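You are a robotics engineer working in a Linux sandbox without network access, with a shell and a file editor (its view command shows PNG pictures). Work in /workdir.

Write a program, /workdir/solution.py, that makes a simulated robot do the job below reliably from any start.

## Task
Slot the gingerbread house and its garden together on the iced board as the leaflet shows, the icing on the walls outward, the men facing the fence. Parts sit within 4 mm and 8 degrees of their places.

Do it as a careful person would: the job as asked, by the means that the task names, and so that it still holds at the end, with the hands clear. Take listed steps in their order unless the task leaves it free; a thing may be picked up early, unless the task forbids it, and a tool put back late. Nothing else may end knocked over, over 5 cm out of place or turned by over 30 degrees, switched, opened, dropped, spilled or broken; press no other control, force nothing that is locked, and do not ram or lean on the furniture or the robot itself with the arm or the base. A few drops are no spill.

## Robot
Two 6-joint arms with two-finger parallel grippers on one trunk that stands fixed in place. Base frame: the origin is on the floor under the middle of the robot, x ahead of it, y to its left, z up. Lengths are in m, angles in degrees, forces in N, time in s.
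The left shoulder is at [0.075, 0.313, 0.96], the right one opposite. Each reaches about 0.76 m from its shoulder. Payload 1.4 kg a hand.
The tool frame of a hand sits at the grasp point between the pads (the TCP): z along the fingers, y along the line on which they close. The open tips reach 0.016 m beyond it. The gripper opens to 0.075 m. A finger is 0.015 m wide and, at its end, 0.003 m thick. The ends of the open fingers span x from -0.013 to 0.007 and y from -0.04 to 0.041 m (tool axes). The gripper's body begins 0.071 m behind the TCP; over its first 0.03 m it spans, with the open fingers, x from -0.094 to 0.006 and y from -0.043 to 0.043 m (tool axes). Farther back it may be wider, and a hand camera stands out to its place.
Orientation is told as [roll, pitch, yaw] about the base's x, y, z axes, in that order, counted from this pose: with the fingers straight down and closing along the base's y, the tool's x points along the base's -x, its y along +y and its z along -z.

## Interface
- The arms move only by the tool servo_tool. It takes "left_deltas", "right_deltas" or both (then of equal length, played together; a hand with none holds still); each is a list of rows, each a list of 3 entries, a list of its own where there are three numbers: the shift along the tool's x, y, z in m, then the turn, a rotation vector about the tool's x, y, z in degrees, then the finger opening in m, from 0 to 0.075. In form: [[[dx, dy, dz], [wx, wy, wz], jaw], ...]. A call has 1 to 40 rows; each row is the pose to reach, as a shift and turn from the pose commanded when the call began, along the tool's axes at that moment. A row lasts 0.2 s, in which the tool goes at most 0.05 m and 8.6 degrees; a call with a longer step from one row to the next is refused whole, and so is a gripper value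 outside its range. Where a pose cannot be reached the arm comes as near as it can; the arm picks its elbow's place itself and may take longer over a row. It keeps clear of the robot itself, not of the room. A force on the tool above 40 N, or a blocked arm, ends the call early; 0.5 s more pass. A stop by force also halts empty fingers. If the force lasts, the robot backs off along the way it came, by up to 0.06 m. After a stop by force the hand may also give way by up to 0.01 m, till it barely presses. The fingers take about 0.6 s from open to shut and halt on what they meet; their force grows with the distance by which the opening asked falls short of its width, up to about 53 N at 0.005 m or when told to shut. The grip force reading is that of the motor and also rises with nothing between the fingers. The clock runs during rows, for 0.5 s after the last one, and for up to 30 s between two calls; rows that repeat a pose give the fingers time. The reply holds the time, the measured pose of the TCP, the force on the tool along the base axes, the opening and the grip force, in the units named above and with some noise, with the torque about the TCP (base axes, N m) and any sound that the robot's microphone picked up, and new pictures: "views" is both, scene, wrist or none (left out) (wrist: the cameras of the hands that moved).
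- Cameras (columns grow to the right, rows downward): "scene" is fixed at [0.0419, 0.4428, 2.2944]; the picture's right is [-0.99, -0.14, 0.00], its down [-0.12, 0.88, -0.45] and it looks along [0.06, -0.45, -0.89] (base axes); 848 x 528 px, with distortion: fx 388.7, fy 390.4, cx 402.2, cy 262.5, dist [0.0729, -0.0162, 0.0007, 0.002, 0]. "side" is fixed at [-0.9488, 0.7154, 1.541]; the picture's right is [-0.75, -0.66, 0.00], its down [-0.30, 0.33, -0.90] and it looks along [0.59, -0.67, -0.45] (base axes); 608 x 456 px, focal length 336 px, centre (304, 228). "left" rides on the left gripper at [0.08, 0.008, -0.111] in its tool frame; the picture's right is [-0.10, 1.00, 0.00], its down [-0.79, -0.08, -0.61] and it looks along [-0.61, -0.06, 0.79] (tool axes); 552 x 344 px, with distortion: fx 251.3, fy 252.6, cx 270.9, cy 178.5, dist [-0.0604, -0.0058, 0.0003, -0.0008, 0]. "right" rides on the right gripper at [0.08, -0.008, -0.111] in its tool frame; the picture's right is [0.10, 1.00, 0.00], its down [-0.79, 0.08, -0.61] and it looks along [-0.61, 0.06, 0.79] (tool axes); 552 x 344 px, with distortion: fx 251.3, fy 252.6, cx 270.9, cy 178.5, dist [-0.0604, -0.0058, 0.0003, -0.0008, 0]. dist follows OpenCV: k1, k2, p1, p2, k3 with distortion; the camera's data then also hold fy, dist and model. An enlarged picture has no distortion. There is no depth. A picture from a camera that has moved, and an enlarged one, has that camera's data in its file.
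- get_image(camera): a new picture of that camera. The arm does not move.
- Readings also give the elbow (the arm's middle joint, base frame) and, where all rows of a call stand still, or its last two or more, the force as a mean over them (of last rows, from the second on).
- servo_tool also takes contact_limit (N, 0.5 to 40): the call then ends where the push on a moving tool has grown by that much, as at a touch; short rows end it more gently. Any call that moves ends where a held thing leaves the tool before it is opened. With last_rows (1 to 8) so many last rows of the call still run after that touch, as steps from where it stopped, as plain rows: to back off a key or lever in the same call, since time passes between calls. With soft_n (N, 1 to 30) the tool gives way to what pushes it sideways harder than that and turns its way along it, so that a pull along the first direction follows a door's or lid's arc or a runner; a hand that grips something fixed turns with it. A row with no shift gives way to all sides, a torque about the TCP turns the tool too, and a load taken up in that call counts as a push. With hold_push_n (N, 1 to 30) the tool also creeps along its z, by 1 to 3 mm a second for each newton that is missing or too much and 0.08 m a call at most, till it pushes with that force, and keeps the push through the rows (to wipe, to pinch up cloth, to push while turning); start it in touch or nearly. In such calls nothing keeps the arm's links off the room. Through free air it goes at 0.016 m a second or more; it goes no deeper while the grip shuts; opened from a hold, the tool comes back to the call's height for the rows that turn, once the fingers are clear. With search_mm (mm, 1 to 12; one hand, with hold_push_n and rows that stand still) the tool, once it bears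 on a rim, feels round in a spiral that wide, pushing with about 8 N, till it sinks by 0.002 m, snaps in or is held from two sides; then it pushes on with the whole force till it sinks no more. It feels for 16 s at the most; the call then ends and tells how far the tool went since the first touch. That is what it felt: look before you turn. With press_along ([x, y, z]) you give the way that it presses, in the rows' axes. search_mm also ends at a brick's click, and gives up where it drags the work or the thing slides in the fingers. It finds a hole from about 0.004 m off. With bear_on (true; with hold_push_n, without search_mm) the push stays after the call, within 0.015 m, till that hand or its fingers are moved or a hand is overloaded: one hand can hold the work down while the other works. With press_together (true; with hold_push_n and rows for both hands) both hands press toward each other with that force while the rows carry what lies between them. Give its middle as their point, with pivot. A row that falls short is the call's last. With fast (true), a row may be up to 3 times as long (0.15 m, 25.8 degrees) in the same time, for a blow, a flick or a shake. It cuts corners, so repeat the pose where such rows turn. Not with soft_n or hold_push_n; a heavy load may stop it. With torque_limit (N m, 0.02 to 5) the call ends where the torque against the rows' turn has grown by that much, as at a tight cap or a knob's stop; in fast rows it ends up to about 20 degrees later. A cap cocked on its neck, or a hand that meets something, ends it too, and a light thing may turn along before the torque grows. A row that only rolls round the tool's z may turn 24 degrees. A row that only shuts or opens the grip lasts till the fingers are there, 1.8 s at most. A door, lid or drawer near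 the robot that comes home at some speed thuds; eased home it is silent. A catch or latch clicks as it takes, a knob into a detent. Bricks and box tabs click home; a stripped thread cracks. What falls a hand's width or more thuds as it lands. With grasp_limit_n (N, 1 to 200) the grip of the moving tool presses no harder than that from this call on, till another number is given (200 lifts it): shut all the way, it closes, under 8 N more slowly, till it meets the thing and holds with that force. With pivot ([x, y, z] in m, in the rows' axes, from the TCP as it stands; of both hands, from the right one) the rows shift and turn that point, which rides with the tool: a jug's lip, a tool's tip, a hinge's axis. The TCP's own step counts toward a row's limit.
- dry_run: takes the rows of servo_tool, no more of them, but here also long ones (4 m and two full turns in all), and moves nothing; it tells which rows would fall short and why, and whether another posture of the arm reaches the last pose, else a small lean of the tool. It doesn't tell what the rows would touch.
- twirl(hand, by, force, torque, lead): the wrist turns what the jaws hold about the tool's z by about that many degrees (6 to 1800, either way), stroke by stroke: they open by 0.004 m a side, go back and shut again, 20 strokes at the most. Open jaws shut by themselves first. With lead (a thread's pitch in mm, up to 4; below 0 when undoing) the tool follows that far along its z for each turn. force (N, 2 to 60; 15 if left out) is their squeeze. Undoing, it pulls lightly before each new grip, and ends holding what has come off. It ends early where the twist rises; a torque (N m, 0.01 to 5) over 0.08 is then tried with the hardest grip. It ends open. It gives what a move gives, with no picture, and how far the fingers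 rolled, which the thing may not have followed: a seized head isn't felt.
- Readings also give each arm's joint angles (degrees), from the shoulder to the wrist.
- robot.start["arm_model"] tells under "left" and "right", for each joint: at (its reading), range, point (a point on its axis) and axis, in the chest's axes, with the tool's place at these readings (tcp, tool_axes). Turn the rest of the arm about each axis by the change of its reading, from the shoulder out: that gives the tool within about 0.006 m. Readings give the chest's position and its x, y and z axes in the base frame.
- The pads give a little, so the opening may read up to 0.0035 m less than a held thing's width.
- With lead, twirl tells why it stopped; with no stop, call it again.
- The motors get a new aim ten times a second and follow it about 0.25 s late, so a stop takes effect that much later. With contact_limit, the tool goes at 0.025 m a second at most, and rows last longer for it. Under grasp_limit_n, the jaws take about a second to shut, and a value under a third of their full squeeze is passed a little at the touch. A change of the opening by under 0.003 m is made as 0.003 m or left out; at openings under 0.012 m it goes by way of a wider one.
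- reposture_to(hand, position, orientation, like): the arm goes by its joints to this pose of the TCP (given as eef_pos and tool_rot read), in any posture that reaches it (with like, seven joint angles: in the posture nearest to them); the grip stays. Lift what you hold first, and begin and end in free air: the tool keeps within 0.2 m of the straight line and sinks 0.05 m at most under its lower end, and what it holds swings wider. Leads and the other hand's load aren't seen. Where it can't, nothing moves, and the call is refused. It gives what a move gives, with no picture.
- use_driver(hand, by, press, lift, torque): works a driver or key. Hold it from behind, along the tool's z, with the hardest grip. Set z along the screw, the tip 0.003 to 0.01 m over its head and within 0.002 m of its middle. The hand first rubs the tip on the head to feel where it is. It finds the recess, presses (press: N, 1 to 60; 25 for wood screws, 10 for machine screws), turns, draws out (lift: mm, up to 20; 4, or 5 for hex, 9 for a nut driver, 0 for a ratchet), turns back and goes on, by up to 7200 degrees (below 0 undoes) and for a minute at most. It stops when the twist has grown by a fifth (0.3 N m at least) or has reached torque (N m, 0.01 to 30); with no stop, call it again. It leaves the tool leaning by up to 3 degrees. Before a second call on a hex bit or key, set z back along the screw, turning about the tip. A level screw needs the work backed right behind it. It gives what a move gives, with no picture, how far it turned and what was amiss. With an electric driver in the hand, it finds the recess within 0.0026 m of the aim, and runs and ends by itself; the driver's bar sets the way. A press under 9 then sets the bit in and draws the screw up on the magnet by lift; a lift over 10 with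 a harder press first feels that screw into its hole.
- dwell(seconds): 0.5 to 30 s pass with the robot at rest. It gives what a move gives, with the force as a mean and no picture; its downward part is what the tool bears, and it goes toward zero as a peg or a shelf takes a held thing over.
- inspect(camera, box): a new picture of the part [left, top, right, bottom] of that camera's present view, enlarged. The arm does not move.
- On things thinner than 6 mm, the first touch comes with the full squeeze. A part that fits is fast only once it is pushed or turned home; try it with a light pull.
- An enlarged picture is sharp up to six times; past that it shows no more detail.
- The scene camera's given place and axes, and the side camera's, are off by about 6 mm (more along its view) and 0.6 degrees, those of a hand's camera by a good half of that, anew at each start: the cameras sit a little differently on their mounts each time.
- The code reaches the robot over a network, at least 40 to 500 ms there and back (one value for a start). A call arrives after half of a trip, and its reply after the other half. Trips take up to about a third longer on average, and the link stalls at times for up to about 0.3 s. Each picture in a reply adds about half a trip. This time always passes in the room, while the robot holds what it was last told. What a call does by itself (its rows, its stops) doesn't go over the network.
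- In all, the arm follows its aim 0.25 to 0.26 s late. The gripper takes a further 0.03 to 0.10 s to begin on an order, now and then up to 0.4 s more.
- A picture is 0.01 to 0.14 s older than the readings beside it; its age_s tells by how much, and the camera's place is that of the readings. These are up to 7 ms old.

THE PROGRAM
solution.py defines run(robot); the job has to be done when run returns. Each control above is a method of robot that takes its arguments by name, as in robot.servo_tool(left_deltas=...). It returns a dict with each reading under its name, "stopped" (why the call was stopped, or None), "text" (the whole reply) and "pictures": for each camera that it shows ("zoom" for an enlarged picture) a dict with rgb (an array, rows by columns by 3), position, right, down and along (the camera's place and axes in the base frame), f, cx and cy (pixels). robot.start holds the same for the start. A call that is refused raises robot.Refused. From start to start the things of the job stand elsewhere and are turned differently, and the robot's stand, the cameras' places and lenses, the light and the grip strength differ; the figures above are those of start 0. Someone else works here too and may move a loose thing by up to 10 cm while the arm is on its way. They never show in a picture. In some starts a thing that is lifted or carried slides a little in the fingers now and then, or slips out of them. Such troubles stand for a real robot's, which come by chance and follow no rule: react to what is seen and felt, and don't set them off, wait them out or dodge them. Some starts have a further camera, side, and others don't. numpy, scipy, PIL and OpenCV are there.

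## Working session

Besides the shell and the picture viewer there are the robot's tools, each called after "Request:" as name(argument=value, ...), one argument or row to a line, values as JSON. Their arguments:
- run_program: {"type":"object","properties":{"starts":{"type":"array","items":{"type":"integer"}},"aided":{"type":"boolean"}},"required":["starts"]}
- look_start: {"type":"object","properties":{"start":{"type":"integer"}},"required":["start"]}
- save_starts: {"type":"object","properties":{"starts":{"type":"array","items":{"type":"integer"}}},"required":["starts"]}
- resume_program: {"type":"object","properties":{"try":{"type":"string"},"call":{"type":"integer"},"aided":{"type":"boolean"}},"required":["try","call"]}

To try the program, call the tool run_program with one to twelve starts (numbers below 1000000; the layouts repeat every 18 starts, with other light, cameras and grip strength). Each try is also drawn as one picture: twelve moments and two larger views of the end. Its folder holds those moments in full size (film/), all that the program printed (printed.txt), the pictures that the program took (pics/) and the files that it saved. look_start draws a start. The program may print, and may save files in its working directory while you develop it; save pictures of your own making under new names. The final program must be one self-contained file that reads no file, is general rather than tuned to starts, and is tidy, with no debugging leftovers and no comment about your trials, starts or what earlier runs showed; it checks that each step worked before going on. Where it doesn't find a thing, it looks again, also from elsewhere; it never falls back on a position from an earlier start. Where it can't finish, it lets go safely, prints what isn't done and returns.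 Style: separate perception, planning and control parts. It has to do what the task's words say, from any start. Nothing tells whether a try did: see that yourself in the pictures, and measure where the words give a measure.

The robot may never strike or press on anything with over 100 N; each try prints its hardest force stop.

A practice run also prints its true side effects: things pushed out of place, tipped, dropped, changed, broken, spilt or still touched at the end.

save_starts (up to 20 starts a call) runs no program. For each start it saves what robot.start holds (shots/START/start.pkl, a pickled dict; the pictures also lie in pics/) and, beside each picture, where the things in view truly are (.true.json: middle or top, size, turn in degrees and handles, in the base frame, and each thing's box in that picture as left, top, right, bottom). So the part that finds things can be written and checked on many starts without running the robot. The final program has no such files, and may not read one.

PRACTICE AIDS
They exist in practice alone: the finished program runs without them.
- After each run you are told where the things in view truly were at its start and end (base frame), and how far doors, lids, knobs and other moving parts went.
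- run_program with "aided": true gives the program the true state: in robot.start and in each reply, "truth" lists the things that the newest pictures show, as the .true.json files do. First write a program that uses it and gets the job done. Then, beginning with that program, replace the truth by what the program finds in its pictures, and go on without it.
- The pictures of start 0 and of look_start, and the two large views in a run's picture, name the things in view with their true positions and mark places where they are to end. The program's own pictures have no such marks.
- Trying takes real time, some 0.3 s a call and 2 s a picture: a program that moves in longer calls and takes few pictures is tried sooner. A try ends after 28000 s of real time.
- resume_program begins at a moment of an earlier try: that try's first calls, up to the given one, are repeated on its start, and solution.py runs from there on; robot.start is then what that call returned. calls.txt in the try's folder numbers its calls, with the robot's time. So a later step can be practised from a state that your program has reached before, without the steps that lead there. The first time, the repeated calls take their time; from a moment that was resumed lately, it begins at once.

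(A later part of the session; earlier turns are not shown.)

```bash
cd /workdir && cat src/a_geometry.py src/b_kit.py
```

```text
"""Build the gingerbread house and its garden on the iced board, in the leaflet's order.

Parts of this file: geometry, the kit's shapes, perception, planning, control, and the job.
Lengths are in metres and angles in radians, except where a name or comment says mm or degrees.
"""
import functools

import cv2
import numpy as np
from scipy.spatial.transform import Rotation

# ======================================================================================
# Geometry
# ======================================================================================

MM = 1e-3
DEG = np.pi / 180
UP = np.array([0.0, 0.0, 1.0])
FINGERS_DOWN = np.diag([-1.0, 1.0, -1.0, 1.0])


class Setback(Exception):
    """A step did not work out."""


def pose(x=0.0, y=0.0, z=0.0, yaw=0.0, pitch=0.0, roll=0.0):
    """4 x 4 pose from a place and from turns about the fixed x (roll), y (pitch) and z (yaw) axes."""
    T = np.eye(4)
    T[:3, :3] = Rotation.from_euler("xyz", [roll, pitch, yaw]).as_matrix()
    T[:3, 3] = x, y, z
    return T


def placed(x, y, z=0.0, yaw=0.0):
    """The same for a level pose in millimetres and degrees."""
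    return pose(x * MM, y * MM, z * MM, yaw * DEG)


def inverse(T):
    out = np.eye(4)
    out[:3, :3] = T[:3, :3].T
    out[:3, 3] = -T[:3, :3].T @ T[:3, 3]
    return out


def apply(T, points):
    """Points moved by one pose, or by each of an array of poses."""
    if T.ndim == 2:
        return np.asarray(points) @ T[:3, :3].T + T[:3, 3]
    return points @ T[:, :3, :3].transpose(0, 2, 1) + T[:, None, :3, 3]


def from_step(step):
    """Pose from six numbers: a shift and a rotation vector."""
    T = np.eye(4)
    T[:3, :3] = Rotation.from_rotvec(step[3:]).as_matrix()
    T[:3, 3] = step[:3]
    return T


def to_step(T):
    return np.r_[T[:3, 3], Rotation.from_matrix(T[:3, :3]).as_rotvec()]


def gap(A, B):
    """The step that leads from pose A to pose B, in A's axes."""
    return to_step(inverse(A) @ B)


def blend(A, B, share):
    return A @ from_step(gap(A, B) * share)


def shifted(T, shift):
    out = T.copy()
    out[..., :3, 3] += shift
    return out


def yaw_of(T):
    return np.arctan2(T[1, 0], T[0, 0])


def wrap(angle):
    return (angle + np.pi) % (2 * np.pi) - np.pi


def unit(v):
    return v / np.maximum(np.linalg.norm(v, axis=-1, keepdims=True), 1e-12)


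def spread(shift_mm, turn_deg):
    """Six standard deviations of a pose, each given as one number or as three."""
    return np.r_[np.ones(3) * shift_mm * MM, np.ones(3) * turn_deg * DEG]


class Prism:
    """A flat outline with holes (mm), drawn out along one axis from `low` to `high` (mm)."""

    AXES = {"z": np.eye(3), "y": np.array([[1.0, 0, 0], [0, 0, 1], [0, 1, 0]]),
            "x": np.array([[0.0, 1, 0], [0, 0, 1], [1, 0, 0]])}

    def __init__(self, outline, holes, axis, low, high, colour):
        self.rings = [self._wound(outline, 1)] + [self._wound(hole, -1) for hole in holes]
        self.axes = self.AXES[axis]
        self.low, self.high, self.colour = low * MM, high * MM, colour
        self.starts = np.vstack(self.rings)
        self.sides = np.vstack([np.roll(ring, -1, 0) - ring for ring in self.rings])
        self.box = np.array([[*self.starts.min(0), self.low], [*self.starts.max(0), self.high]])

    @staticmethod
    def _wound(ring, sense):
        ring = np.array(ring, float) * MM
        after = np.roll(ring, -1, 0)
        area = np.sum(ring[:, 0] * after[:, 1] - ring[:, 1] * after[:, 0])
        return ring if area * sense > 0 else ring[::-1]

    def edges(self):
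        """Each convex edge as (start, end, normal of one face, normal of the other, is a hole's edge)."""
        for number, ring in enumerate(self.rings):
            after = np.roll(ring, -1, 0)
            along = unit(after - ring)
            normals = np.c_[along[:, 1], -along[:, 0], np.zeros(len(ring))]
            for i in range(len(ring)):
                found = [([*ring[i], level], [*after[i], level], cap * UP, normals[i])
                         for level, cap in ((self.low, -1), (self.high, 1))]
                if np.cross(normals[i - 1], normals[i])[2] > 1e-3:
                    found.append(([*ring[i], self.low], [*ring[i], self.high], normals[i - 1], normals[i]))
                for edge in found:
                    yield (*(np.array(edge) @ self.axes), number > 0)

    def _covers(self, flat):
        """Whether points of the outline's plane lie on the material."""
        rel = flat[:, None, :] - self.starts
        rise = self.sides[:, 1]
        spans = (rel[..., 1] < 0) != (rel[..., 1] < rise)
        left = rel[..., 0] < self.sides[:, 0] * rel[..., 1] / np.where(rise == 0, 1, rise)
        return (spans & left).sum(1) % 2 == 1

    def hides(self, eye, points):
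        """Whether the prism lies between the eye and each point."""
        eye, rays = self.axes @ eye, (points - eye) @ self.axes.T
        ends = (self.box[:, None, :] - eye) / np.where(np.abs(rays) < 1e-9, 1e-9, rays)
        enter, leave = np.maximum(ends.min(0).max(1), 0), np.minimum(ends.max(0).min(1), 1)
        hidden = enter < leave
        if hidden.any():
            first = eye[:2] + rays[hidden, :2] * enter[hidden, None]
            run = rays[hidden, :2] * (leave - enter)[hidden, None]
            rel = self.starts - first[:, None, :]
            det = run[:, None, 0] * self.sides[:, 1] - run[:, None, 1] * self.sides[:, 0]
            det = np.where(np.abs(det) < 1e-15, 1e-15, det)
            on_run = (rel[..., 0] * self.sides[:, 1] - rel[..., 1] * self.sides[:, 0]) / det
            on_side = (rel[..., 0] * run[:, None, 1] - rel[..., 1] * run[:, None, 0]) / det
            crosses = ((on_run >= 0) & (on_run <= 1) & (on_side >= 0) & (on_side <= 1)).any(1)
            hidden[hidden] = crosses | self._covers(first + run / 2)
        return hidden

    def distance(self, points):
        """How far each point is from the prism; negative inside."""
        local = points @ self.axes.T
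        rel = local[:, None, :2] - self.starts
        share = np.clip((rel * self.sides).sum(2) / (self.sides ** 2).sum(1), 0, 1)
        flat = np.linalg.norm(rel - share[..., None] * self.sides, axis=2).min(1)
        flat = np.where(self._covers(local[:, :2]), -flat, flat)
        deep = np.maximum(self.low - local[:, 2], local[:, 2] - self.high)
        return np.hypot(np.maximum(flat, 0), np.maximum(deep, 0)) + np.minimum(np.maximum(flat, deep), 0)


class Shape:
    """Prisms that make one rigid thing, with points strung along its edges for matching to pictures."""

    def __init__(self, *prisms, spacing=1.0):
        self.prisms = prisms
        rows, colours = [], []
        for prism in prisms:
            for start, end, first, second, in_hole in prism.edges():
                length = np.linalg.norm(end - start)
                count = max(1, int(length / (spacing * MM)))
                for k in range(count):
                    share = (k + 0.5) / count
                    rows.append(np.r_[start + (end - start) * share, (end - start) / length, first, second,
                                      in_hole, min(share, 1 - share) * length, length / count])
                    colours.append(prism.colour)
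        rows = np.array(rows)
        self.points, self.along, self.first, self.second = (rows[:, k:k + 3] for k in (0, 3, 6, 9))
        self.in_hole, self.to_corner, self.pitch = rows[:, 12] > 0, rows[:, 13], rows[:, 14]
        self.colours = np.array(colours)
        corners = np.vstack([prism.box @ prism.axes for prism in prisms])
        self.box = np.array([corners.min(0), corners.max(0)])
        self.sparse = self.points[::max(1, len(self.points) // 150)]

    def distance(self, points):
        return np.min([prism.distance(points) for prism in self.prisms], axis=0)


class Body:
    """A frame that hangs on another frame (or on the robot's base), with a shape if it is a thing."""

    def __init__(self, name, shape=None, local=None, parent=None):
        self.name, self.shape, self.parent = name, shape, parent
        self.local = np.eye(4) if local is None else local

    @property
    def world(self):
        return self.local if self.parent is None else self.parent.world @ self.local

    def hangs_on(self, other):
        return self is other or (self.parent is not None and self.parent.hangs_on(other))

    def hang_on(self, parent):
        """Change the parent without moving."""
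        world = self.world
        self.parent, self.local = parent, world if parent is None else inverse(parent.world) @ world


# ======================================================================================
# The kit: shapes of its parts, and their places in the racks and on the board (mm)
# ======================================================================================
# A biscuit's frame: origin in the middle of its foot, x along it, z up, icing toward -y.
# The board's frame: origin in the middle of its top, x along it, the fence toward -y.
# A rack's frame: origin on its top under the gable, axes as those of the biscuits in it.

WHITE, WOOD, GINGER, RED, GREEN, CANDY, BLACK = range(7)
THICK = 7.0
SLOT = 8.0
SLOT_DEPTH = 12.0
ROOF_PITCH = 40 * DEG
APEX = 125.0


def mirrored(half):
    return [*half, *((-x, y) for x, y in half[::-1] if x != 0)]


def rectangle(x, y, width, depth):
    return [(x + a * width / 2, y + b * depth / 2) for a, b in ((-1, -1), (1, -1), (1, 1), (-1, 1))]


def arc(x, y, radius, first=0, last=345, count=24):
    return [(x + radius * np.cos(a), y + radius * np.sin(a)) for a in np.linspace(first, last, count) * DEG]


def biscuit(half, holes=(), colour=GINGER):
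    return Shape(Prism(mirrored(half), holes, "y", -THICK / 2, THICK / 2, colour))


def on_slope(down, out):
    """The point of a gable's outline that lies so far down from its apex and so far out from its slope."""
    cos, sin = np.cos(ROOF_PITCH), np.sin(ROOF_PITCH)
    return down * cos + out * sin, APEX - down * sin + out * cos


def gable(holes):
    peg = [on_slope(*p) for p in ((30.5, 0), (30.5, 7), (28, 10), (21, 10), (18.5, 7), (18.5, 0))]
    return biscuit([(55, 0), (56, 2), (56, 78), (44.2, 87.9), (44.2, 48), (35.8, 48), (35.8, 84), (34.5, 96),
                    *peg, (0, APEX)], holes)


def rack_shape(side, slots):
    holes = [arc(side * x, y, 6.7) if length is None else rectangle(side * x, y, length, SLOT)
             for x, y, length in slots]
    return Shape(Prism(rectangle(side * 45, -110, 240, 280), holes, "z", -17, 0, WOOD))


DOOR_GABLE = gable([mirrored([(12, 12), *arc(0, 47, 12, 0, 90, 4)[:-1], (0, 59)])])
WINDOW_GABLE = gable([])
WALL = biscuit([(30.6, 0), (31.8, 4), (31.8, 36), (40.2, 36), (40.2, 4), (41.4, 0), (52, 0), (52, 72)])
DOOR = biscuit([(11.5, 0), (12.5, 2), *arc(0, 44.5, 12.5, 0, 90, 5)[:-1], (0, 57)], colour=RED)
SHORT_TREE = biscuit([(13, 0), (14, 2), (14, 20), (28, 20), (17.5, 44), (22.5, 44), (12, 68), (5.4, 68),
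                      (4.2, 64), (4.2, 44)], colour=GREEN)
TALL_TREE = biscuit([(4.2, 32), (4.2, 4), (5.4, 0), (14, 0), (14, 8), (28, 8), (17.5, 32), (22.5, 32), (12, 56),
                     (17, 56), (0, 86)], colour=GREEN)
MAN = biscuit([(15, 0), (16, 2), (16, 16), (14.5, 18), (9.5, 42), (20, 42), (24, 45), (25, 49), (24, 53), (20, 56),
               (6, 56), *arc(0, 66.5, 11.5, -40, 90, 7)[:-1], (0, 78)], [[(-3, 17), (3, 17), (0, 27)]])
FENCE = biscuit([(37, 0), (38, 2), (38, 36), (28.5, 46), (19, 36), (9.5, 46), (0, 36)])
POST = Shape(Prism(arc(0, 0, 6), [], "z", 0, 60, CANDY))
RIDGE_STICK = Shape(Prism(arc(0, 0, 6), [], "x", -50, 50, CANDY))
# A roof's frame: origin in the middle of its underside, x toward the eave, y along the ridge.
ROOF_HOLE, KNOB = -20.0, -5.0
ROOF = Shape(Prism(rectangle(0, 0, 86, 112), [rectangle(ROOF_HOLE, y, 14.3, 9.2) for y in (-36, 36)], "z", 0, THICK,
                   GINGER),
             Prism(arc(KNOB, 0, 10), [], "z", THICK, 20, RED), Prism(arc(KNOB, 0, 8), [], "z", 20, 23, RED))

BOARD_SLOTS = [(0, 76, 113.4, SLOT), (0, 4, 113.4, SLOT), (19, -17, SLOT, 26.2), (-108, 35, 29.2, SLOT),
               (108, 20, 33.2, SLOT), (-70, -45, 33.2, SLOT), (-88, -90, 77.4, SLOT), (88, -90, 77.4, SLOT)]
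BOARD = Shape(Prism([p for x, y, a in ((128, 98, 0), (-128, 98, 90), (-128, -98, 180), (128, -98, 270))
                     for p in arc(x, y, 12, a, a + 90, 4)],
                    [rectangle(*slot) for slot in BOARD_SLOTS] + [arc(x, -90, 6.7) for x in (-28, 28)],
                    "z", -SLOT_DEPTH, 0, WHITE))
RACK_SLOTS = [(0, 0, 114), (0, -60, 106), (115, -60, 33.2), (-15, -115, 78), (135, -115, None), (115, 0, 29.5)]
RACKS = {"left": rack_shape(1, RACK_SLOTS + [(70, -115, 26.5)]), "right": rack_shape(-1, RACK_SLOTS)}


# Where the fingers can pinch a slab to slide it: x, y, the width between them, and how high their tips are.
BOARD_HANDLES = [(0, 40, 64, -9), (-40, 40, 64, -9), (40, 40, 64, -9), (-70, -67.5, 37, -9), (-70, -102, 16, -9),
                 (70, -102, 16, -9)]
RACK_HANDLES = [(5, -115, THICK, 8), (30, -30, 52, -9), (5, -87.5, 47, -9)]


class Slab(Body):
    """The board or a rack: it lies loose on the table, its top `height` above it."""

    def __init__(self, name, shape, height, handles):
        super().__init__(name, shape)
        self.height, self.handles = height * MM, np.array(handles) * MM
        self.found, self.lay_at = False, None

    def covers(self, point):
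        local = apply(inverse(self.world), point)[:2]
        return bool(((local > self.shape.box[0, :2]) & (local < self.shape.box[1, :2])).all())


class Kind:
    """How one kind of part is held and put in.

    spots: where (x, z) the fingers may take it. width: what is then between them. headings: turns of the hand
    about the part's z. turns, rolls: turns about its z and its x that leave it as it was. It comes down along its z; it is
    clear of everything `rise` above its place, and has to find its opening `entry` above it. The fingers keep
    `room` from other things; below 0 their tips may graze what it lies on.
    """

    def __init__(self, shape, spots, width=THICK, headings=(0, 180), tilt=55, turns=(0,), rise=22, entry=SLOT_DEPTH,
                 room=1, rolls=(0,)):
        self.shape, self.width, self.rise, self.entry, self.room = shape, width * MM, rise * MM, entry * MM, room * MM
        self.turns = np.array([pose(yaw=turn * DEG, roll=roll * DEG) for turn in turns for roll in rolls])
        self.grips = np.array([placed(x, 0, z, heading) @ pose(pitch=lean * DEG) @ FINGERS_DOWN
                               for x, z in spots for heading in headings for lean in range(-tilt, tilt + 1, 5)])


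class Part(Body):
    """A piece of the kit. `home` is its place in its hand's rack, `goal` its place on the board."""

    def __init__(self, name, kind, hand, home, goal):
        super().__init__(name, kind.shape)
        self.kind, self.hand, self.goal = kind, hand, goal
        self.lies = self.shape in (ROOF, RIDGE_STICK)
        self.home = placed(SIDES[hand] * home[0], *home[1:])
        self.found = self.fitted = False
        self.slotted = not self.lies


def kit_parts():
    """All parts, in the order in which the leaflet puts them together."""
    either_way, any_way, foot = (0, 180), range(0, 360, 15), -SLOT_DEPTH
    wall = Kind(WALL, [(0, 66), (-12, 66), (12, 66)], rise=94, entry=84)
    door = Kind(DOOR, [(0, 52), (-5, 52), (5, 52), (-9, 50), (9, 50)], turns=either_way)
    roof = Kind(ROOF, [(KNOB, 23)], 20, any_way, 40, rise=24, entry=10)
    stick = Kind(RIDGE_STICK, [(x, 11) for x in (0, -16, 16, -32, 32)], 12, tilt=30, turns=either_way, rise=20,
                 entry=4, room=-2.5, rolls=(0, -10, 10, -20, 20))
    short_tree = Kind(SHORT_TREE, [(0, 48)], turns=either_way)
    tall_tree = Kind(TALL_TREE, [(0, 76)], turns=either_way, rise=66, entry=56)
    man, fence = Kind(MAN, [(0, 68)]), Kind(FENCE, [(0, 35)], turns=either_way)
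    post = Kind(POST, [(0, 52)], 12, any_way, 30, any_way)
    slope = placed(0, 0, APEX + foot) @ pose(pitch=ROOF_PITCH) @ placed(24.5 - ROOF_HOLE, 0)
    return [
        Part("door gable", Kind(DOOR_GABLE, [(0, 113)]), "left", (0, 0, foot), placed(0, 4, foot)),
        Part("window gable", Kind(WINDOW_GABLE, [(0, 113)]), "right", (0, 0, foot), placed(0, 76, foot, 180)),
        Part("left wall", wall, "left", (0, -60, foot), placed(-40, 40, 0, -90)),
        Part("right wall", wall, "right", (0, -60, foot), placed(40, 40, 0, 90)),
        Part("door", door, "left", (70, -115, foot), placed(19, -17, foot, 90)),
        Part("left roof", roof, "left", (0, -190, 0, 0), placed(0, 40, 0, 180) @ slope),
        Part("right roof", roof, "right", (0, -190, 0, 0), placed(0, 40) @ slope),
        Part("ridge stick", stick, "right", (115, -195, 6, 90), placed(0, 40, APEX + foot + 7, 90)),
        Part("short tree", short_tree, "left", (115, 0, foot), placed(-108, 35, foot)),
        Part("tall tree", tall_tree, "right", (115, 0, foot), placed(-108, 35, 0, 90)),
        Part("left man", man, "left", (115, -60, foot), placed(-70, -45, foot)),
        Part("right man", man, "right", (115, -60, foot), placed(108, 20, foot)),
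        Part("left fence", fence, "left", (-15, -115, foot), placed(-88, -90, foot)),
        Part("right fence", fence, "right", (-15, -115, foot), placed(88, -90, foot)),
        Part("left post", post, "left", (135, -115, foot), placed(-28, -90, foot)),
        Part("right post", post, "right", (135, -115, foot), placed(28, -90, foot))]
```

```bash
cd /workdir && cat src/b_robot.py src/c_perception.py
```

```text
# ======================================================================================
# The robot: links of an arm, and the shape of a gripper
# ======================================================================================
# Joints: base turn, shoulder, elbow, wrist pitch, wrist yaw, roll. `side` is 1 for left, -1 for right.

SIDES = {"left": 1, "right": -1}
ARM_BASE = np.array([0.06, 0.3, 0.96])
SHOULDER_OUT, UPPER_ARM, WRIST, HAND_LENGTH, TCP_OUT = 0.02, 0.264, 0.074, 0.1663, 0.044
FOREARM, FOREARM_BEND = np.hypot(0.245, 0.06), np.arctan2(0.06, 0.245)
JOINT_RANGE = np.array([[-148, 173], [-88, 118], [26, 175], [-88, 88], [2, 178], [-118, 118]]) * DEG
CAMERA_MOUNTS = {"left": from_step([0.08, 0.008, -0.11, -0.4965, -0.546, 1.6025]),
                 "right": from_step([0.08, -0.008, -0.11, -0.5335, -0.483, 1.416])}
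WIDE_OPEN = 0.075
RELEASE = 0.009
TABLE_HEIGHT = ARM_BASE[2] - 0.22


def dot(a, b):
    return (a * b).sum(-1)


def arm_plane(azimuth):
    """The level directions along the arm and across it."""
    cos, sin = np.cos(azimuth), np.sin(azimuth)
    return np.stack([cos, sin, 0 * cos], -1), np.stack([-sin, cos, 0 * cos], -1)


def tool_pose(side, joints):
    """Pose of the tool for one set of joint angles or for an array of them."""
    turn, shoulder, elbow, pitch, yaw, roll = (np.asarray(joints)[..., k, None] for k in range(6))
    out, across = arm_plane(-side * turn[..., 0])
    fore, lean, swing = shoulder + elbow - FOREARM_BEND, np.pi - shoulder - elbow - pitch, side * (yaw - np.pi / 2)
    down = np.sin(lean) * out - np.cos(lean) * UP
    wrist = (ARM_BASE * [1, side, 1] + (SHOULDER_OUT + UPPER_ARM * np.sin(shoulder) + FOREARM * np.sin(fore)) * out
             + (UPPER_ARM * np.cos(shoulder) + FOREARM * np.cos(fore)) * UP + WRIST * down)
    z = np.cos(swing) * down + np.sin(swing) * across
    back = -np.cos(lean) * out - np.sin(lean) * UP
    x = np.cos(roll) * back - side * np.sin(roll) * np.cross(z, back)
    T = np.zeros(z.shape[:-1] + (4, 4))
    T[..., :3, :] = np.stack([x, np.cross(z, x), z, wrist + HAND_LENGTH * z + TCP_OUT * x], -1)
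    T[..., 3, 3] = 1
    return T


def joint_angles(side, T):
    """Joint angles for one pose of the tool or for an array of them. Out of reach, the arm is straight."""
    x, z = T[..., :3, 0], T[..., :3, 2]
    wrist = T[..., :3, 3] - HAND_LENGTH * z - TCP_OUT * x - ARM_BASE * [1, side, 1]
    azimuth = np.arctan2(wrist[..., 1], wrist[..., 0])
    out, across = arm_plane(azimuth)
    lean = np.arctan2(dot(z, out), -z[..., 2])
    far = dot(wrist, out) - SHOULDER_OUT - WRIST * np.sin(lean)
    high = wrist[..., 2] + WRIST * np.cos(lean)
    bend = np.arccos(np.clip((far ** 2 + high ** 2 - UPPER_ARM ** 2 - FOREARM ** 2) / (2 * UPPER_ARM * FOREARM), -1, 1))
    shoulder = np.arctan2(far, high) - np.arctan2(FOREARM * np.sin(bend), UPPER_ARM + FOREARM * np.cos(bend))
    elbow = bend + FOREARM_BEND
    back = -np.cos(lean)[..., None] * out - np.sin(lean)[..., None] * UP
    return np.stack([-side * azimuth, shoulder, elbow, np.pi - shoulder - elbow - lean,
                     np.pi / 2 + side * np.arcsin(np.clip(dot(z, across), -1, 1)),
                     -side * np.arctan2(dot(x, np.cross(z, back)), dot(x, back))], -1)


def joint_margin(joints):
    """Degrees by which the joints keep off their stops, and the elbow off the straight arm."""
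    stops = np.minimum(joints - JOINT_RANGE[:, 0], JOINT_RANGE[:, 1] - joints).min(-1)
    return np.minimum(stops, (joints[..., 2] - FOREARM_BEND) / 2 - 6 * DEG) / DEG


def jacobian(side, joints):
    """Shift and turn of the tool, in its own axes, for a unit turn of each joint."""
    here = tool_pose(side, joints)
    return np.array([gap(here, T) for T in tool_pose(side, joints + np.eye(6) * 1e-5)]).T / 1e-5


# A finger (mm, tool frame): the x of its flat front, its thickness by z, and the x of its back by z.
FINGER_FRONT, FINGER_END = 5.4, 13.7
FINGER_THICKNESS = [(2.9, FINGER_END), (2.9, 12), (7.6, -14), (14.4, -30), (22.7, -50), (23.3, -58), (23.3, -66)]
FINGER_BACK = [(-6.6, FINGER_END), (-9.4, 10), (-18.1, 0), (-27.9, -15), (-37.4, -30), (-48.5, -45), (-72, -55),
               (-94, -66)]


def finger_shape(side):
    """The two faces of a finger that make its outline for the hand's camera, with its pad at y = 0."""
    front = [(0, -66), (0, FINGER_END), *((side * y, z) for y, z in FINGER_THICKNESS)]
    pad = [(FINGER_FRONT, -66), (FINGER_FRONT, FINGER_END), *FINGER_BACK]
    return Shape(Prism(front, [], "x", FINGER_FRONT - 0.2, FINGER_FRONT, BLACK),
                 Prism(pad, [], "y", min(0, side * 0.2), max(0, side * 0.2), BLACK))


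FINGERS = {side: finger_shape(side) for side in (-1, 1)}
GRIPPER = Shape(Prism([(FINGER_FRONT, -66), (FINGER_FRONT, FINGER_END), *FINGER_BACK], [], "y", -11, 11, BLACK),
                Prism([(8, -50), (8, -110), (-8, -110), (-8, -280), (-80, -280), (-80, -110), (-94, -110), (-94, -60),
                       (-60, -50)], [], "y", -45, 45, BLACK),
                Prism(rectangle(85, -122, 46, 48), [], "y", -32, 32, BLACK), spacing=10)
TRUNK = Body("trunk", Shape(Prism(rectangle(40, 0, 250, 900), [], "z", 790, 862, BLACK),
                            *(Prism(arc(60, y, 55, 0, 315, 8), [], "z", 862, 1020, BLACK) for y in (-300, 300)),
                            Prism(rectangle(-40, 0, 140, 140), [], "z", 0, 1500, BLACK), spacing=200))


def box_points(low, high, spacing):
    axes = [np.linspace(a, b, int(np.ceil((b - a) / spacing)) + 1) for a, b in zip(low, high)]
    grid = np.stack(np.meshgrid(*axes), -1).reshape(-1, 3)
    return grid[((grid == low) | (grid == high)).any(1)]


@functools.lru_cache
def gripper_points(opening):
    """Points over the outside of the fingers, the gripper's body and its camera."""
    parts = [box_points((-94, -45, -110), (8, 45, -70), 15), box_points((-80, -38, -200), (-8, 38, -110), 24),
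             box_points((62, -32, -146), (108, 32, -98), 12)]
    for z in (16, 12, 8, 4, 0, -5, -10, -16, -22, -29, -36, -44, -52, -60):
        thick, back = (np.interp(-z, [-p[1] for p in line], [p[0] for p in line])
                       for line in (FINGER_THICKNESS, FINGER_BACK))
        ring = box_points((back, 0, z), (FINGER_FRONT + 1, thick, z), 6 if z > -20 else 10) + [0, opening / MM / 2, 0]
        parts += [ring, ring * [1, -1, 1]]
    return np.vstack(parts) * MM


# ======================================================================================
# Perception
# ======================================================================================

def rising(value, low, high):
    return np.clip((value - low) / (high - low), 0, 1)


def colour_share(rgb, colour):
    """How much (0 to 1) white-balanced pixels look like a colour of the kit."""
    red, green, blue = (np.log(rgb[..., k] + 6) for k in range(3))
    warm, yellow = red - green, green - blue
    if colour == GINGER:
        return rising(warm, 0.3, 0.46) * rising(yellow, 0.15, 0.35)
    if colour == RED:
        return rising(warm, 0.5, 0.8) * rising(-yellow, -0.35, -0.15)
    if colour == GREEN:
        return rising(-warm, 0.05, 0.3) * rising(yellow, 0.0, 0.2)
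    if colour == WOOD:
        return rising(-warm, -0.3, -0.2) * rising(yellow, 0.1, 0.2)
    if colour == BLACK:
        return rising(-green, -np.log(110), -np.log(70)) * rising(-np.abs(red - blue), -0.5, -0.25)
    if colour == CANDY:
        return rising(-yellow, -0.24, -0.12) * rising(red, np.log(60), np.log(90)) * rising(warm, -0.2, -0.1)
    return rising(-np.abs(red - blue), -0.32, -0.18) * rising(green, np.log(80), np.log(120))


class Picture:
    """One image with its lens. `camera` is a frame with x to the right, y down and z along the view."""

    def __init__(self, data, camera, balance=(1.0, 1.0, 1.0)):
        self.camera = camera
        self.rgb = np.asarray(data["rgb"], np.float32) * np.asarray(balance, np.float32)
        self.height, self.width = self.rgb.shape[:2]
        self.focal = np.array([data["f"], data.get("fy", data["f"])])
        self.centre = np.array([data["cx"], data["cy"]])
        self.dist = np.array(data.get("dist", np.zeros(5)))
        self.blocked = np.zeros((self.height, self.width), np.uint8)
        self._shares = {}

    @staticmethod
    def reported_pose(data):
        T = np.eye(4)
        T[:3, :3] = Rotation.from_matrix(np.array([data["right"], data["down"], data["along"]]).T).as_matrix()
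        T[:3, 3] = data["position"]
        return T

    def pixels(self, local):
        """Pixels of points given in the camera's frame; far outside the picture if they are not in front."""
        flat = local[..., :2] / np.maximum(local[..., 2:], 1e-3)
        x, y = flat[..., 0], flat[..., 1]
        k1, k2, p1, p2, k3 = self.dist
        r = np.minimum(x * x + y * y, 2.5)
        gain = 1 + r * (k1 + r * (k2 + r * k3))
        bent = np.stack([x * gain + 2 * p1 * x * y + p2 * (r + 2 * x * x),
                         y * gain + 2 * p2 * x * y + p1 * (r + 2 * y * y)], -1)
        return np.where((r < 2.5)[..., None], self.centre + self.focal * bent, -1e4)

    def project(self, points):
        return self.pixels(apply(inverse(self.camera.world), points))

    def shows(self, pixels, border=3):
        inside = ((pixels > border) & (pixels < np.array([self.width, self.height]) - border)).all(-1)
        columns, rows = np.moveaxis(np.where(inside[..., None], pixels, 0).astype(int), -1, 0)
        return inside & (self.blocked[rows, columns] == 0)

    def hides(self, points, scene):
        return hidden(self.camera.world[:3, 3], points, [body for body in scene if not self.camera.hangs_on(body)])

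    def block(self, hand, opening):
        """Leave out what the gripper's body hides and, if their opening is given, what the fingers hide."""
        self.blocked[:] = 0
        front = FINGER_FRONT * MM
        outlines = [[(front, y * MM, z * MM) for y, z in ((-66, -59), (66, -59), (66, -100), (-66, -100))]]
        for side, shape in FINGERS.items() if opening is not None else ():
            face, pad = (prism.starts for prism in shape.prisms)
            outlines += [[(front, y + side * opening / 2, z) for y, z in face],
                         [(x, side * opening / 2, z) for x, z in pad]]
        for outline in outlines:
            ring = np.array(outline)
            dense = np.linspace(ring, np.roll(ring, -1, 0), 6, axis=1).reshape(-1, 3)
            pixels = self.project(apply(hand.world, dense))
            cv2.fillPoly(self.blocked, [pixels[pixels[:, 0] > -1e4].astype(np.int32)], 1)
        width = 2 * int(self.focal[0] / 110) + 1
        self.blocked = cv2.dilate(self.blocked, np.ones((width, width), np.uint8))

    def sample(self, image, pixels):
        """Values of an image of this picture's size at a two-dimensional array of pixels."""
        return cv2.remap(image, (pixels - 0.5).astype(np.float32), None, cv2.INTER_LINEAR,
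                         borderMode=cv2.BORDER_REPLICATE)

    def share(self, colour, blur=0.0):
        if (colour, blur) not in self._shares:
            image = colour_share(self.rgb, colour).astype(np.float32) if blur == 0 else \
                cv2.GaussianBlur(self.share(colour), (0, 0), blur)
            self._shares[colour, blur] = image
        return self._shares[colour, blur]


class Contour:
    """The points of a body's edges that a picture should show, and the picture's edges found beside them."""

    def __init__(self, picture, body, scene, spacing=4.0):
        self.picture, self.body = picture, body
        shape = body.shape
        to_camera = inverse(picture.camera.world) @ body.world
        eye = inverse(to_camera)[:3, 3]
        view = unit(eye - shape.points)
        facing = np.c_[(view * shape.first).sum(1), (view * shape.second).sum(1)]
        slab = np.isin(shape.colours, (WHITE, WOOD))
        outline = (facing[:, 0] > 0) != (facing[:, 1] > 0)
        crease = (facing > 0.12).all(1) & ((shape.first * shape.second).sum(1) < 0.8) & (shape.colours != CANDY)
        wanted = np.where(slab, (shape.first[:, 2] > 0.9) & (outline | shape.in_hole), outline | crease)

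        local = apply(to_camera, shape.points)
        pixels = picture.pixels(local)
        tangent = (picture.pixels(local + shape.along @ to_camera[:3, :3].T * 1e-4) - pixels) / 1e-4
        scale = np.linalg.norm(tangent, axis=1)
        wanted &= picture.shows(pixels) & (shape.to_corner * scale > np.where(shape.pitch < 2 * shape.to_corner, 1.5, 0.5))
        walked = np.cumsum(shape.pitch * scale * wanted / np.where(slab & ~shape.in_hole, 3, 1)) // spacing
        index = np.flatnonzero(wanted & (np.diff(walked, prepend=-1) > 0))

        outward = unit(shape.first[index] + shape.second[index])
        lifted = apply(body.world, shape.points[index] + outward * 0.3 * MM)
        index = index[~picture.hides(lifted, scene)]

        self.points, self.colours = shape.points[index], shape.colours[index]
        self.slab, self.crease = slab[index], (crease & ~slab)[index]
        self.in_hole = shape.in_hole[index]
        self.normals = unit(tangent[index][:, ::-1] * [1, -1])
        outward = np.where(self.slab[:, None], shape.second[index], shape.first[index] + shape.second[index])
        beside = picture.pixels(local[index] + outward @ to_camera[:3, :3].T * 1e-4) - pixels[index]
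        self.normals *= np.where((beside * self.normals).sum(1) < 0, -1, 1)[:, None]
        self.found = pixels[index]
        self.strength = np.zeros(len(index))

    def pixels(self):
        return self.picture.project(apply(self.body.world, self.points))

    def misfit(self):
        """Pixels by which each found edge lies outside its point."""
        return ((self.found - self.pixels()) * self.normals).sum(1)

    def match(self, reach):
        """Look along each point's normal, up to `reach` pixels, for the edge that looks like it."""
        if not len(self.points):
            return
        picture, pixels = self.picture, self.pixels()
        offsets = np.arange(-reach - 3, reach + 3.1, 0.5)
        line = pixels[:, None] + self.normals[:, None] * offsets[:, None]
        side = self.normals[:, None, ::-1] * [1, -1]
        profile = sum(picture.sample(picture.rgb, line + side * k) for k in (-1, 0, 1)) / 3
        change = (profile[:, 4:-8] + profile[:, 5:-7] - profile[:, 7:-5] - profile[:, 8:-4]) / 2
        inner, outer = profile[:, 2:-10], profile[:, 10:-2]
        offsets = offsets[6:-6]
        size = np.where(self.slab[:, None], np.maximum(change.mean(2), 0), np.linalg.norm(change, axis=2) / 1.7)
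        likeness = np.zeros_like(size)
        for colour in np.unique(self.colours):
            rows = self.colours == colour
            inside, outside = colour_share(inner[rows], colour), colour_share(outer[rows], colour)
            likeness[rows] = np.where(self.slab[rows, None], 0.4 + 0.6 * inside,
                                      np.where(self.crease[rows, None], 0.6 * inside * outside,
                                               inside * (1 - 0.6 * outside)))
        level = np.maximum(inner, outer).mean(2) + 25
        score = likeness * np.tanh(size / level / 0.2) * np.exp(-0.5 * (offsets / reach) ** 2)
        peak = np.zeros(size.shape, bool)
        peak[:, 1:-1] = (size[:, 1:-1] > size[:, :-2]) & (size[:, 1:-1] >= size[:, 2:]) & (size[:, 1:-1] > 3)
        score = np.where(peak & picture.shows(line[:, 6:-6], 1), score, 0)
        rows, best = np.arange(len(score)), np.clip(score.argmax(1), 1, len(offsets) - 2)
        before, at, after = (size[rows, best + k] for k in (-1, 0, 1))
        fine = np.clip(0.5 * (before - after) / np.minimum(before - 2 * at + after, -1e-6), -0.5, 0.5)
        self.found = pixels + self.normals * (offsets[best] + 0.5 * fine)[:, None]
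        self.strength = rising(score[rows, best], 0.04, 0.4)

    def hits(self, tolerance=1.2):
        """For each point of the outline, whether it has an edge of the right look within `tolerance` pixels."""
        return ((self.strength > 0.1) & (np.abs(self.misfit()) < tolerance))[~self.crease]


def hidden(eye, points, scene):
    """Whether some body of the scene lies between the eye and each point."""
    covered = np.zeros(len(points), bool)
    for body in scene if len(points) else ():
        back = inverse(body.world)
        local_eye, local = apply(back, eye), apply(back, points)
        for prism in body.shape.prisms:
            covered |= prism.hides(local_eye, local)
    return covered


class Fit:
    """Move frames, each within its spread, till the edges of bodies lie on the edges in pictures.

    `free` maps each frame that may move to its six standard deviations, in its own axes.
    """

    def __init__(self, pictures, bodies, free, scene, reaches=(8, 5, 3, 2), expected=None):
        self.free = list(free)
        self.expected = {node: node.local for node in free} | (expected or {})
        self.stiffness = np.concatenate([np.maximum(free[node], 1e-7) ** -2.0 for node in self.free])
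        for number, reach in enumerate(reaches):
            if number % 2 == 0:
                self.contours = [Contour(picture, body, scene) for picture in pictures for body in bodies]
            for contour in self.contours:
                contour.match(reach)
            for _ in range(3):
                self._step(reach / 4)

    def _step(self, tolerance):
        strain = np.concatenate([gap(self.expected[node], node.local) for node in self.free])
        matrix, vector = np.diag(self.stiffness), -self.stiffness * strain
        for contour in self.contours:
            if len(contour.points):
                misfit, slopes = contour.misfit(), self._slopes(contour)
                weights = contour.strength / (1 + (misfit / tolerance) ** 2) ** 2 / (2 * tolerance) ** 2
                matrix += slopes.T @ (slopes * weights[:, None])
                vector += slopes.T @ (weights * misfit)
        self.covariance = np.linalg.inv(matrix)
        for node, step in zip(self.free, (self.covariance @ vector).reshape(-1, 6)):
            node.local = node.local @ from_step(step)

    def _slopes(self, contour):
        """Pixels that each point moves along its normal for a unit step of each free frame."""
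        camera = contour.picture.camera
        points = apply(contour.body.world, contour.points)
        local = apply(inverse(camera.world), points)
        pull = contour.normals * contour.picture.focal / local[:, 2:]
        pull = np.c_[pull, -(pull * local[:, :2]).sum(1) / local[:, 2]] @ camera.world[:3, :3].T
        slopes = np.zeros((len(points), 6 * len(self.free)))
        for k, node in enumerate(self.free):
            sign = int(contour.body.hangs_on(node)) - int(camera.hangs_on(node))
            if sign:
                T = node.world
                slopes[:, 6 * k:6 * k + 6] = sign * np.c_[pull @ T[:3, :3],
                                                          np.cross(points - T[:3, 3], pull) @ T[:3, :3]]
        return slopes

    def quality(self, bodies):
        """The share of the bodies' outline points that lie on an edge; less where there are only few."""
        hits = [contour.hits() for contour in self.contours if contour.body in bodies]
        return sum(hit.sum() for hit in hits) / (sum(map(len, hits)) + 2 * len(bodies) + 3)


def steps_to_poses(steps):
    T = np.zeros((len(steps), 4, 4))
    T[:, :3, :3], T[:, :3, 3], T[:, 3, 3] = Rotation.from_rotvec(steps[:, 3:]).as_matrix(), steps[:, :3], 1
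    return T


class Search:
    """Rough places of a frame that carries bodies, found by trying many poses on blurred colour maps."""

    def __init__(self, picture, root, bodies, scene, count=160):
        self.picture, self.root = picture, root
        eye = picture.camera.world[:3, 3]
        rows = []
        for body in bodies:
            shape, T = body.shape, body.world
            view = unit(apply(inverse(T), eye) - shape.points)
            slab = np.isin(shape.colours, (WHITE, WOOD))
            outline = (dot(view, shape.first) > 0) != (dot(view, shape.second) > 0)
            index = np.flatnonzero(np.where(slab, shape.first[:, 2] > 0.9, outline))[::3]
            across = unit(np.cross(shape.along[index], view[index]))
            across *= np.sign(dot(across, shape.first[index] + shape.second[index]))[:, None]
            outward = np.where(slab[index, None], shape.second[index], across) @ T[:3, :3].T
            points = apply(T, shape.points[index])
            free = ~picture.hides(points + outward * 0.5 * MM, scene)
            rows.append(np.c_[points, outward, shape.colours[index]][free])
        rows = np.vstack(rows)
        rows = rows[np.linspace(0, len(rows) - 1, min(count, len(rows))).astype(int)]
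        back = inverse(root.world)
        self.points, self.outward = apply(back, rows[:, :3]), rows[:, 3:6] @ back[:3, :3].T
        self.colours = rows[:, 6].astype(int)
        self.metres_per_pixel = np.linalg.norm(rows[:, :3] - eye, axis=1).mean() / picture.focal[0] if len(rows) else 1

    def score(self, to_camera, size):
        """For each pose of the root in the camera's frame, the mean step in colour across the outline."""
        picture, total = self.picture, 0
        blur = round(size / self.metres_per_pixel * 1.4) / 2
        to_camera = to_camera.astype(np.float32)
        for colour in np.unique(self.colours):
            rows = self.colours == colour
            pair = np.vstack([self.points[rows] + k * size * self.outward[rows] for k in (-1, 1)]).astype(np.float32)
            pixels = picture.pixels(pair @ to_camera[:, :3, :3].transpose(0, 2, 1) + to_camera[:, None, :3, 3])
            inside, outside = np.split(picture.sample(picture.share(colour, blur), pixels), 2, axis=1)
            total = total + ((inside - outside) * np.logical_and(*np.split(picture.shows(pixels), 2, axis=1))).sum(1)
        return total / max(len(self.points), 1)

    def scan(self, reach, turns, size, keep):
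        """The best few distinct poses of the root within `reach` of where it is, turned about z by `turns`."""
        offsets = np.arange(-reach, reach + 1e-6, size)
        x, y = (grid.ravel() for grid in np.meshgrid(offsets, offsets))
        steps = [np.c_[x, y, np.zeros((len(x), 3)), np.full(len(x), turn)] for turn in turns]
        seen = inverse(self.picture.camera.world) @ self.root.world
        scores = np.concatenate([self.score(seen @ steps_to_poses(step), size) for step in steps])
        steps, best = np.vstack(steps), []
        while len(best) < keep and scores.max() > 0:
            best.append(steps[scores.argmax()])
            off = steps - best[-1]
            scores[(np.hypot(off[:, 0], off[:, 1]) < 3.1 * size) & (np.abs(wrap(off[:, 5])) < 25 * DEG)] = 0
        return [self.root.local @ T for T in steps_to_poses(np.reshape(best, (-1, 6)))]

    def refine(self, free, sizes):
        """Move the frames in `free`, each within its spread, to the best score nearby. Returns that score."""
        nodes, scale = list(free), np.concatenate(list(free.values()))
        camera, random = self.picture.camera, np.random.default_rng(0)
        mean, cloud = np.zeros(len(scale)), np.eye(len(scale))
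        for size in np.repeat(sizes, 3):
            trials = np.vstack([mean, mean + random.standard_normal((300, len(cloud))) @ cloud])
            root, eye = self.root.world, camera.world
            for node, steps in zip(nodes, np.split(trials * scale, len(nodes), axis=1)):
                change = node.world @ steps_to_poses(steps) @ inverse(node.world)
                root = change @ root if self.root.hangs_on(node) else root
                eye = change @ eye if camera.hangs_on(node) else eye
            scores = self.score(np.linalg.inv(eye) @ root, size) - 0.002 * dot(trials, trials)
            elite = trials[np.argsort(-scores)[:25]]
            cloud = (elite - (0.6 * elite.mean(0) + 0.4 * mean)) * 1.1 / np.sqrt(len(elite))
            mean = elite.mean(0)
        for node, step in zip(nodes, np.split(mean * scale, len(nodes))):
            node.local = node.local @ from_step(step)
        return float(scores.max())
```

```bash
cd /workdir && cat src/d_world.py
```

```text
class Estimator:
    """Kalman filter over the arms' joint offsets, the table's height, and the places of the board and the racks."""

    ARM_NOISE = spread(1.3, 0.25)

    def __init__(self, arms, slabs):
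        self.arms, self.slabs = arms, slabs
        self.rows = {arm: slice(1 + 6 * k, 7 + 6 * k) for k, arm in enumerate(arms)}
        self.rows.update({slab: slice(13 + 3 * k, 16 + 3 * k) for k, slab in enumerate(slabs)})
        self.state = np.r_[TABLE_HEIGHT, np.zeros(12 + 3 * len(slabs))]
        self.covariance = np.diag(np.r_[0.015, np.full(12, 3 * DEG), np.zeros(3 * len(slabs))] ** 2)

    @property
    def table(self):
        return self.state[0]

    def _slab_pose(self, state, slab):
        x, y, yaw = state[self.rows[slab]]
        return pose(x, y, state[0] + slab.height, yaw)

    def _expect(self, state, arm, slab):
        """The tool's pose in the slab's frame, and its slopes by the state."""
        poses = [inverse(self._slab_pose(trial, slab)) @ tool_pose(arm.side, arm.links + trial[self.rows[arm]])
                 for trial in np.vstack([state, state + 1e-5 * np.eye(len(state))])]
        return poses[0], np.array([gap(poses[0], T) for T in poses[1:]]).T / 1e-5

    def doubt(self, arm, slab):
        """Six standard deviations of the tool's pose relative to the slab."""
        slopes = self._expect(self.state, arm, slab)[1]
        return np.sqrt(np.diag(slopes @ self.covariance @ slopes.T) + self.ARM_NOISE ** 2)

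    def loosen(self, slab, shift, turn):
        """The slab is about where its body is now, but may have moved by so much more."""
        rows = self.rows[slab]
        self.state[rows] = *slab.local[:2, 3], yaw_of(slab.local)
        self.covariance[rows, rows] += np.diag([shift, shift, turn]) ** 2

    def update(self, arm, slab, covariance):
        """Take in the tool's pose relative to the slab, as a picture has just shown it."""
        seen = inverse(slab.world) @ arm.tool.world
        noise = covariance + np.diag(self.ARM_NOISE ** 2)
        state = self.state
        for number in range(4):
            expected, slopes = self._expect(state, arm, slab)
            surprise = gap(expected, seen) + slopes @ (state - self.state)
            weight = np.linalg.inv(slopes @ self.covariance @ slopes.T + noise)
            if number == 0 and surprise @ weight @ surprise > 22:
                self.loosen(slab, 0.03, 0.2)
                state = self.state
                continue
            gain = self.covariance @ slopes.T @ weight
            state = self.state + gain @ surprise
        self.state, self.covariance = state, self.covariance - gain @ slopes @ self.covariance
        for each in self.slabs:
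            each.local = self._slab_pose(state, each)
        for each in self.arms:
            each.offsets = state[self.rows[each]]
            each.reckon()
        arm.correct(slab.world @ seen)


class World:
    """What the robot knows of the things on the table."""

    def __init__(self, arms):
        self.arms = arms
        self.board = Slab("board", BOARD, 24, BOARD_HANDLES)
        self.racks = {hand: Slab(hand + " rack", RACKS[hand], 17, np.multiply(RACK_HANDLES, [side, 1, 1, 1]))
                      for hand, side in SIDES.items()}
        self.slabs = [self.board, *self.racks.values()]
        self.parts = kit_parts()
        for part in self.parts:
            if part.slotted:
                part.parent, part.local = self.racks[part.hand], part.home
        self.estimator = Estimator(list(arms.values()), self.slabs)
        self.front, self.back, self.unseen = 0.3, 0.62, 0.15

    @property
    def table(self):
        return self.estimator.table

    def note_extent(self):
        """All things are found: the table is free between the fronts and the backs of the slabs, and a bit beyond."""
        for slab in self.slabs:
            slab.lay_at = slab.world
        along = np.concatenate([apply(slab.world, slab.shape.sparse)[:, 0] for slab in self.slabs])
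        self.front = min(apply(rack.world, rack.shape.sparse)[:, 0].min() for rack in self.racks.values())
        self.back, self.unseen = along.max() + 0.07, 0

    def scene(self):
        return [body for body in self.slabs + self.parts if body.found] + [arm.tool for arm in self.arms.values()]

    def group(self, slab):
        """The slab and the parts that stand in it."""
        return [slab, *(part for part in self.parts if part.parent is slab and part.slotted)]

    def support(self, point):
        """The slab under a point, or None."""
        return next((slab for slab in self.slabs if slab.found and slab.covers(point)), None)

    def floor(self, point):
        slab = self.support(point)
        return self.table + (slab.height if slab else 0)


class Eyes:
    """Takes pictures with the hands' cameras and brings the world up to date with them."""

    def __init__(self, robot, world):
        self.robot, self.world = robot, world
        self.balance = {arm: np.ones(3) for arm in world.arms.values()}
        self.latest = {}

    def picture(self, arm):
        reply = self.robot.get_image(camera=arm.name)
        self.latest[arm] = self._develop(arm, reply["pictures"][arm.name])
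        return self.latest[arm]

    def enlarged(self, arm, points):
        """An enlarged picture of the part of the view that holds the points."""
        whole = self.latest[arm]
        size, pixels = np.array([whole.width, whole.height]), whole.project(points)
        pixels = np.clip(pixels, 0, size)
        half = size * np.clip(((np.ptp(pixels, axis=0) + 30) / size).max(), 0.22, 0.6) / 2
        centre = np.clip((pixels.min(0) + pixels.max(0)) / 2, half, size - half)
        reply = self.robot.inspect(camera=arm.name, box=[int(v) for v in (*(centre - half), *(centre + half))])
        return self._develop(arm, reply["pictures"]["zoom"])

    def _develop(self, arm, data):
        picture = Picture(data, arm.camera, self.balance[arm])
        picture.block(arm.tool, arm.opening)
        return picture

    def calibrate(self, arm):
        """Find how the camera sits on the hand from the open fingers in the first picture."""
        picture = self.latest[arm] = Picture(self.robot.start["pictures"][arm.name], arm.camera)
        fingers = [Body("finger", FINGERS[side], pose(y=side * arm.opening / 2), arm.tool) for side in (-1, 1)]
        free = {arm.camera: spread(np.array([2.2, 2.2, 5]), 0.2)}
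        picture.block(arm.tool, None)
        Search(picture, arm.tool, fingers, fingers).refine(free, [3 * MM, 1.5 * MM])
        Fit([picture], fingers, free, fingers, (5, 3, 2, 2), {arm.camera: CAMERA_MOUNTS[arm.name]})
        picture.block(arm.tool, arm.opening)

    def balance_on_board(self, arm):
        """Take the board's icing in the latest picture for white."""
        picture, grid = self.latest[arm], box_points((-0.1, -0.07, 0), (0.1, 0.07, 0), 0.01)
        pixels = picture.project(apply(self.world.board.world, grid))
        white = np.median(picture.sample(picture.rgb, pixels[picture.shows(pixels)][None])[0], axis=0)
        self.balance[arm] = self.balance[arm] * white.mean() / white

    def _fit_slab(self, arm, slab, pictures, free, sizes):
        """Fit a slab and what stands in it, after a rough search at these sizes. Returns its quality and the fit."""
        bodies = self.world.group(slab)
        scene = list({*self.world.scene(), *bodies})
        expected = {node: node.local for node in free}
        if sizes:
            Search(pictures[0], slab, bodies, scene, 240).refine(free, np.array(sizes) * MM)
        fit = Fit(pictures, bodies, free, scene, expected=expected)
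        return fit.quality(bodies), fit

    def _accept(self, arm, slab, fit):
        self.world.estimator.update(arm, slab, fit.covariance[:6, :6])
        for body in self.world.group(slab):
            body.found = True

    def track(self, arm, slab):
        """Find a slab in the latest picture, near where it was. Returns whether it is there."""
        doubt = self.world.estimator.doubt(arm, slab)
        trials = []
        for factor, sizes in ((2, ()), (2, (6, 3)), (4, (12, 6, 3))):
            quality, fit = self._fit_slab(arm, slab, [self.latest[arm]], {arm.tool: factor * doubt}, sizes)
            trials.append((quality, fit, arm.tool.local))
            arm.reckon()
            if quality > 0.76:
                break
        quality, fit, tool = max(trials, key=lambda trial: trial[0])
        if quality > 0.62:
            arm.tool.local = tool
            self._accept(arm, slab, fit)
        return quality > 0.62

    def find(self, arm, slab, reach, turn):
        """Search the latest picture for a slab, so far from where it is thought to be and turned by so much."""
        picture, before, bodies = self.latest[arm], slab.local, self.world.group(slab)
        turns = np.arange(-turn, turn + 1e-6, 12 * DEG)
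        trials = []
        for start in Search(picture, slab, bodies, bodies).scan(reach, turns, 15 * MM, 4):
            slab.local = start
            quality, fit = self._fit_slab(arm, slab, [picture], {arm.tool: spread(20, 4)}, (12, 6, 3))
            trials.append((quality, fit, arm.tool.local, start))
            arm.reckon()
        quality, fit, tool, start = max(trials, key=lambda trial: trial[0], default=(0, None, None, None))
        slab.local = before
        if quality > 0.62:
            slab.local, arm.tool.local = start, tool
            self.world.estimator.loosen(slab, 0.1, 0.5)
            self._accept(arm, slab, fit)
        return quality > 0.62

    def locate(self, arm, slab):
        """Take a picture and find a slab in it, also if it has been moved."""
        self.picture(arm)
        return self.track(arm, slab) or self.find(arm, slab, 0.135, 36 * DEG)

    def fit_loose(self, pictures, part, sizes):
        """Fit a part that lies on something, perhaps aslant. Returns the quality of the fit."""
        scene = list({*self.world.scene(), part})
        free = {part: spread(np.array([8, 8, 5]), np.array([4, 4, 8]))}
        if part.shape is RIDGE_STICK:
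            free[part][3] = 0
        Search(pictures[0], part, [part], scene).refine(free, np.array(sizes) * MM)
        fit = Fit(pictures, [part], free, scene)
        return fit.quality([part])

    def _lay_flat(self, part, T):
        part.parent = None
        part.local = pose(*T[:2, 3], self.world.floor(T[:3, 3]) - part.shape.box[0, 2], yaw_of(T))

    def find_loose(self, arm, part, centre, reach):
        """Search the latest picture for a roof or for the ridge stick. Returns whether it is there."""
        picture, before = self.latest[arm], (part.parent, part.local)
        others = [other.world[:3, 3] for other in self.world.scene() if other is not part and other.shape is part.shape]
        self._lay_flat(part, pose(*centre))
        trials = []
        for start in Search(picture, part, [part], [part]).scan(reach, np.arange(0, 180, 10) * DEG, 7 * MM, 4):
            for turn in (0, 180) if part.shape is ROOF else (0,):
                self._lay_flat(part, start @ placed(0, 0, 0, turn))
                quality = self.fit_loose([picture], part, (6, 3))
                if all(np.linalg.norm(part.world[:3, 3] - other) > 0.04 for other in others):
                    trials.append((quality, part.local))
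        quality, best = max(trials, key=lambda trial: trial[0], default=(0, None))
        if quality < 0.55:
            part.parent, part.local = before
            return False
        part.local, part.found = best, True
        part.hang_on(self.world.support(best[:3, 3]))
        return True

    def refit(self, arm, part, spreads, enlarge=True):
        """Refine the pose of a part that is not held, in the latest picture. Returns the quality of the fit."""
        pictures, scene, expected = [self.latest[arm]], self.world.scene(), {part: part.local}
        fit = Fit(pictures, [part], {part: spreads}, scene)
        if enlarge:
            pictures.append(self.enlarged(arm, apply(part.world, part.shape.sparse)))
            fit = Fit(pictures, [part], {part: spreads}, scene, (6, 4, 3, 2), expected)
        return fit.quality([part])

    def align(self, arm, watcher, part, slab):
        """Find a slab and how the held part sits in the fingers, from its own hand and from the other one."""
        viewers = [each for each in (watcher, arm) if each is not None and self.locate(each, slab)]
        if arm not in viewers:
            return False
        pictures, scene, before = [self.latest[each] for each in viewers], self.world.scene(), arm.hold.local
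        slide = 5 if len(viewers) == 2 else 0.3
        slip = spread(np.array([slide, 0.7, slide]), np.array([0.8, slide, 0.8]))
        trials = []
        for sizes in ((), (6, 3))[:len(viewers)]:
            arm.hold.local = before
            if sizes:
                Search(pictures[0], arm.hold, [part], scene).refine({arm.hold: 2 * slip}, np.array(sizes) * MM)
            fit = Fit(pictures, [part], {arm.hold: slip}, scene, expected={arm.hold: before})
            trials.append((fit.quality([part]), arm.hold.local))
            if trials[-1][0] > 0.75:
                break
        arm.hold.local = max(trials, key=lambda trial: trial[0])[1]
        free = {each.tool: spread(2, 0.5) for each in viewers} | {arm.hold: slip}
        fit = Fit(pictures, [part, *self.world.group(slab)], free, scene, (3, 2), {arm.hold: before})
        for each in viewers:
            each.correct(each.tool.local)
        return fit.quality([part]) > 0.4
```

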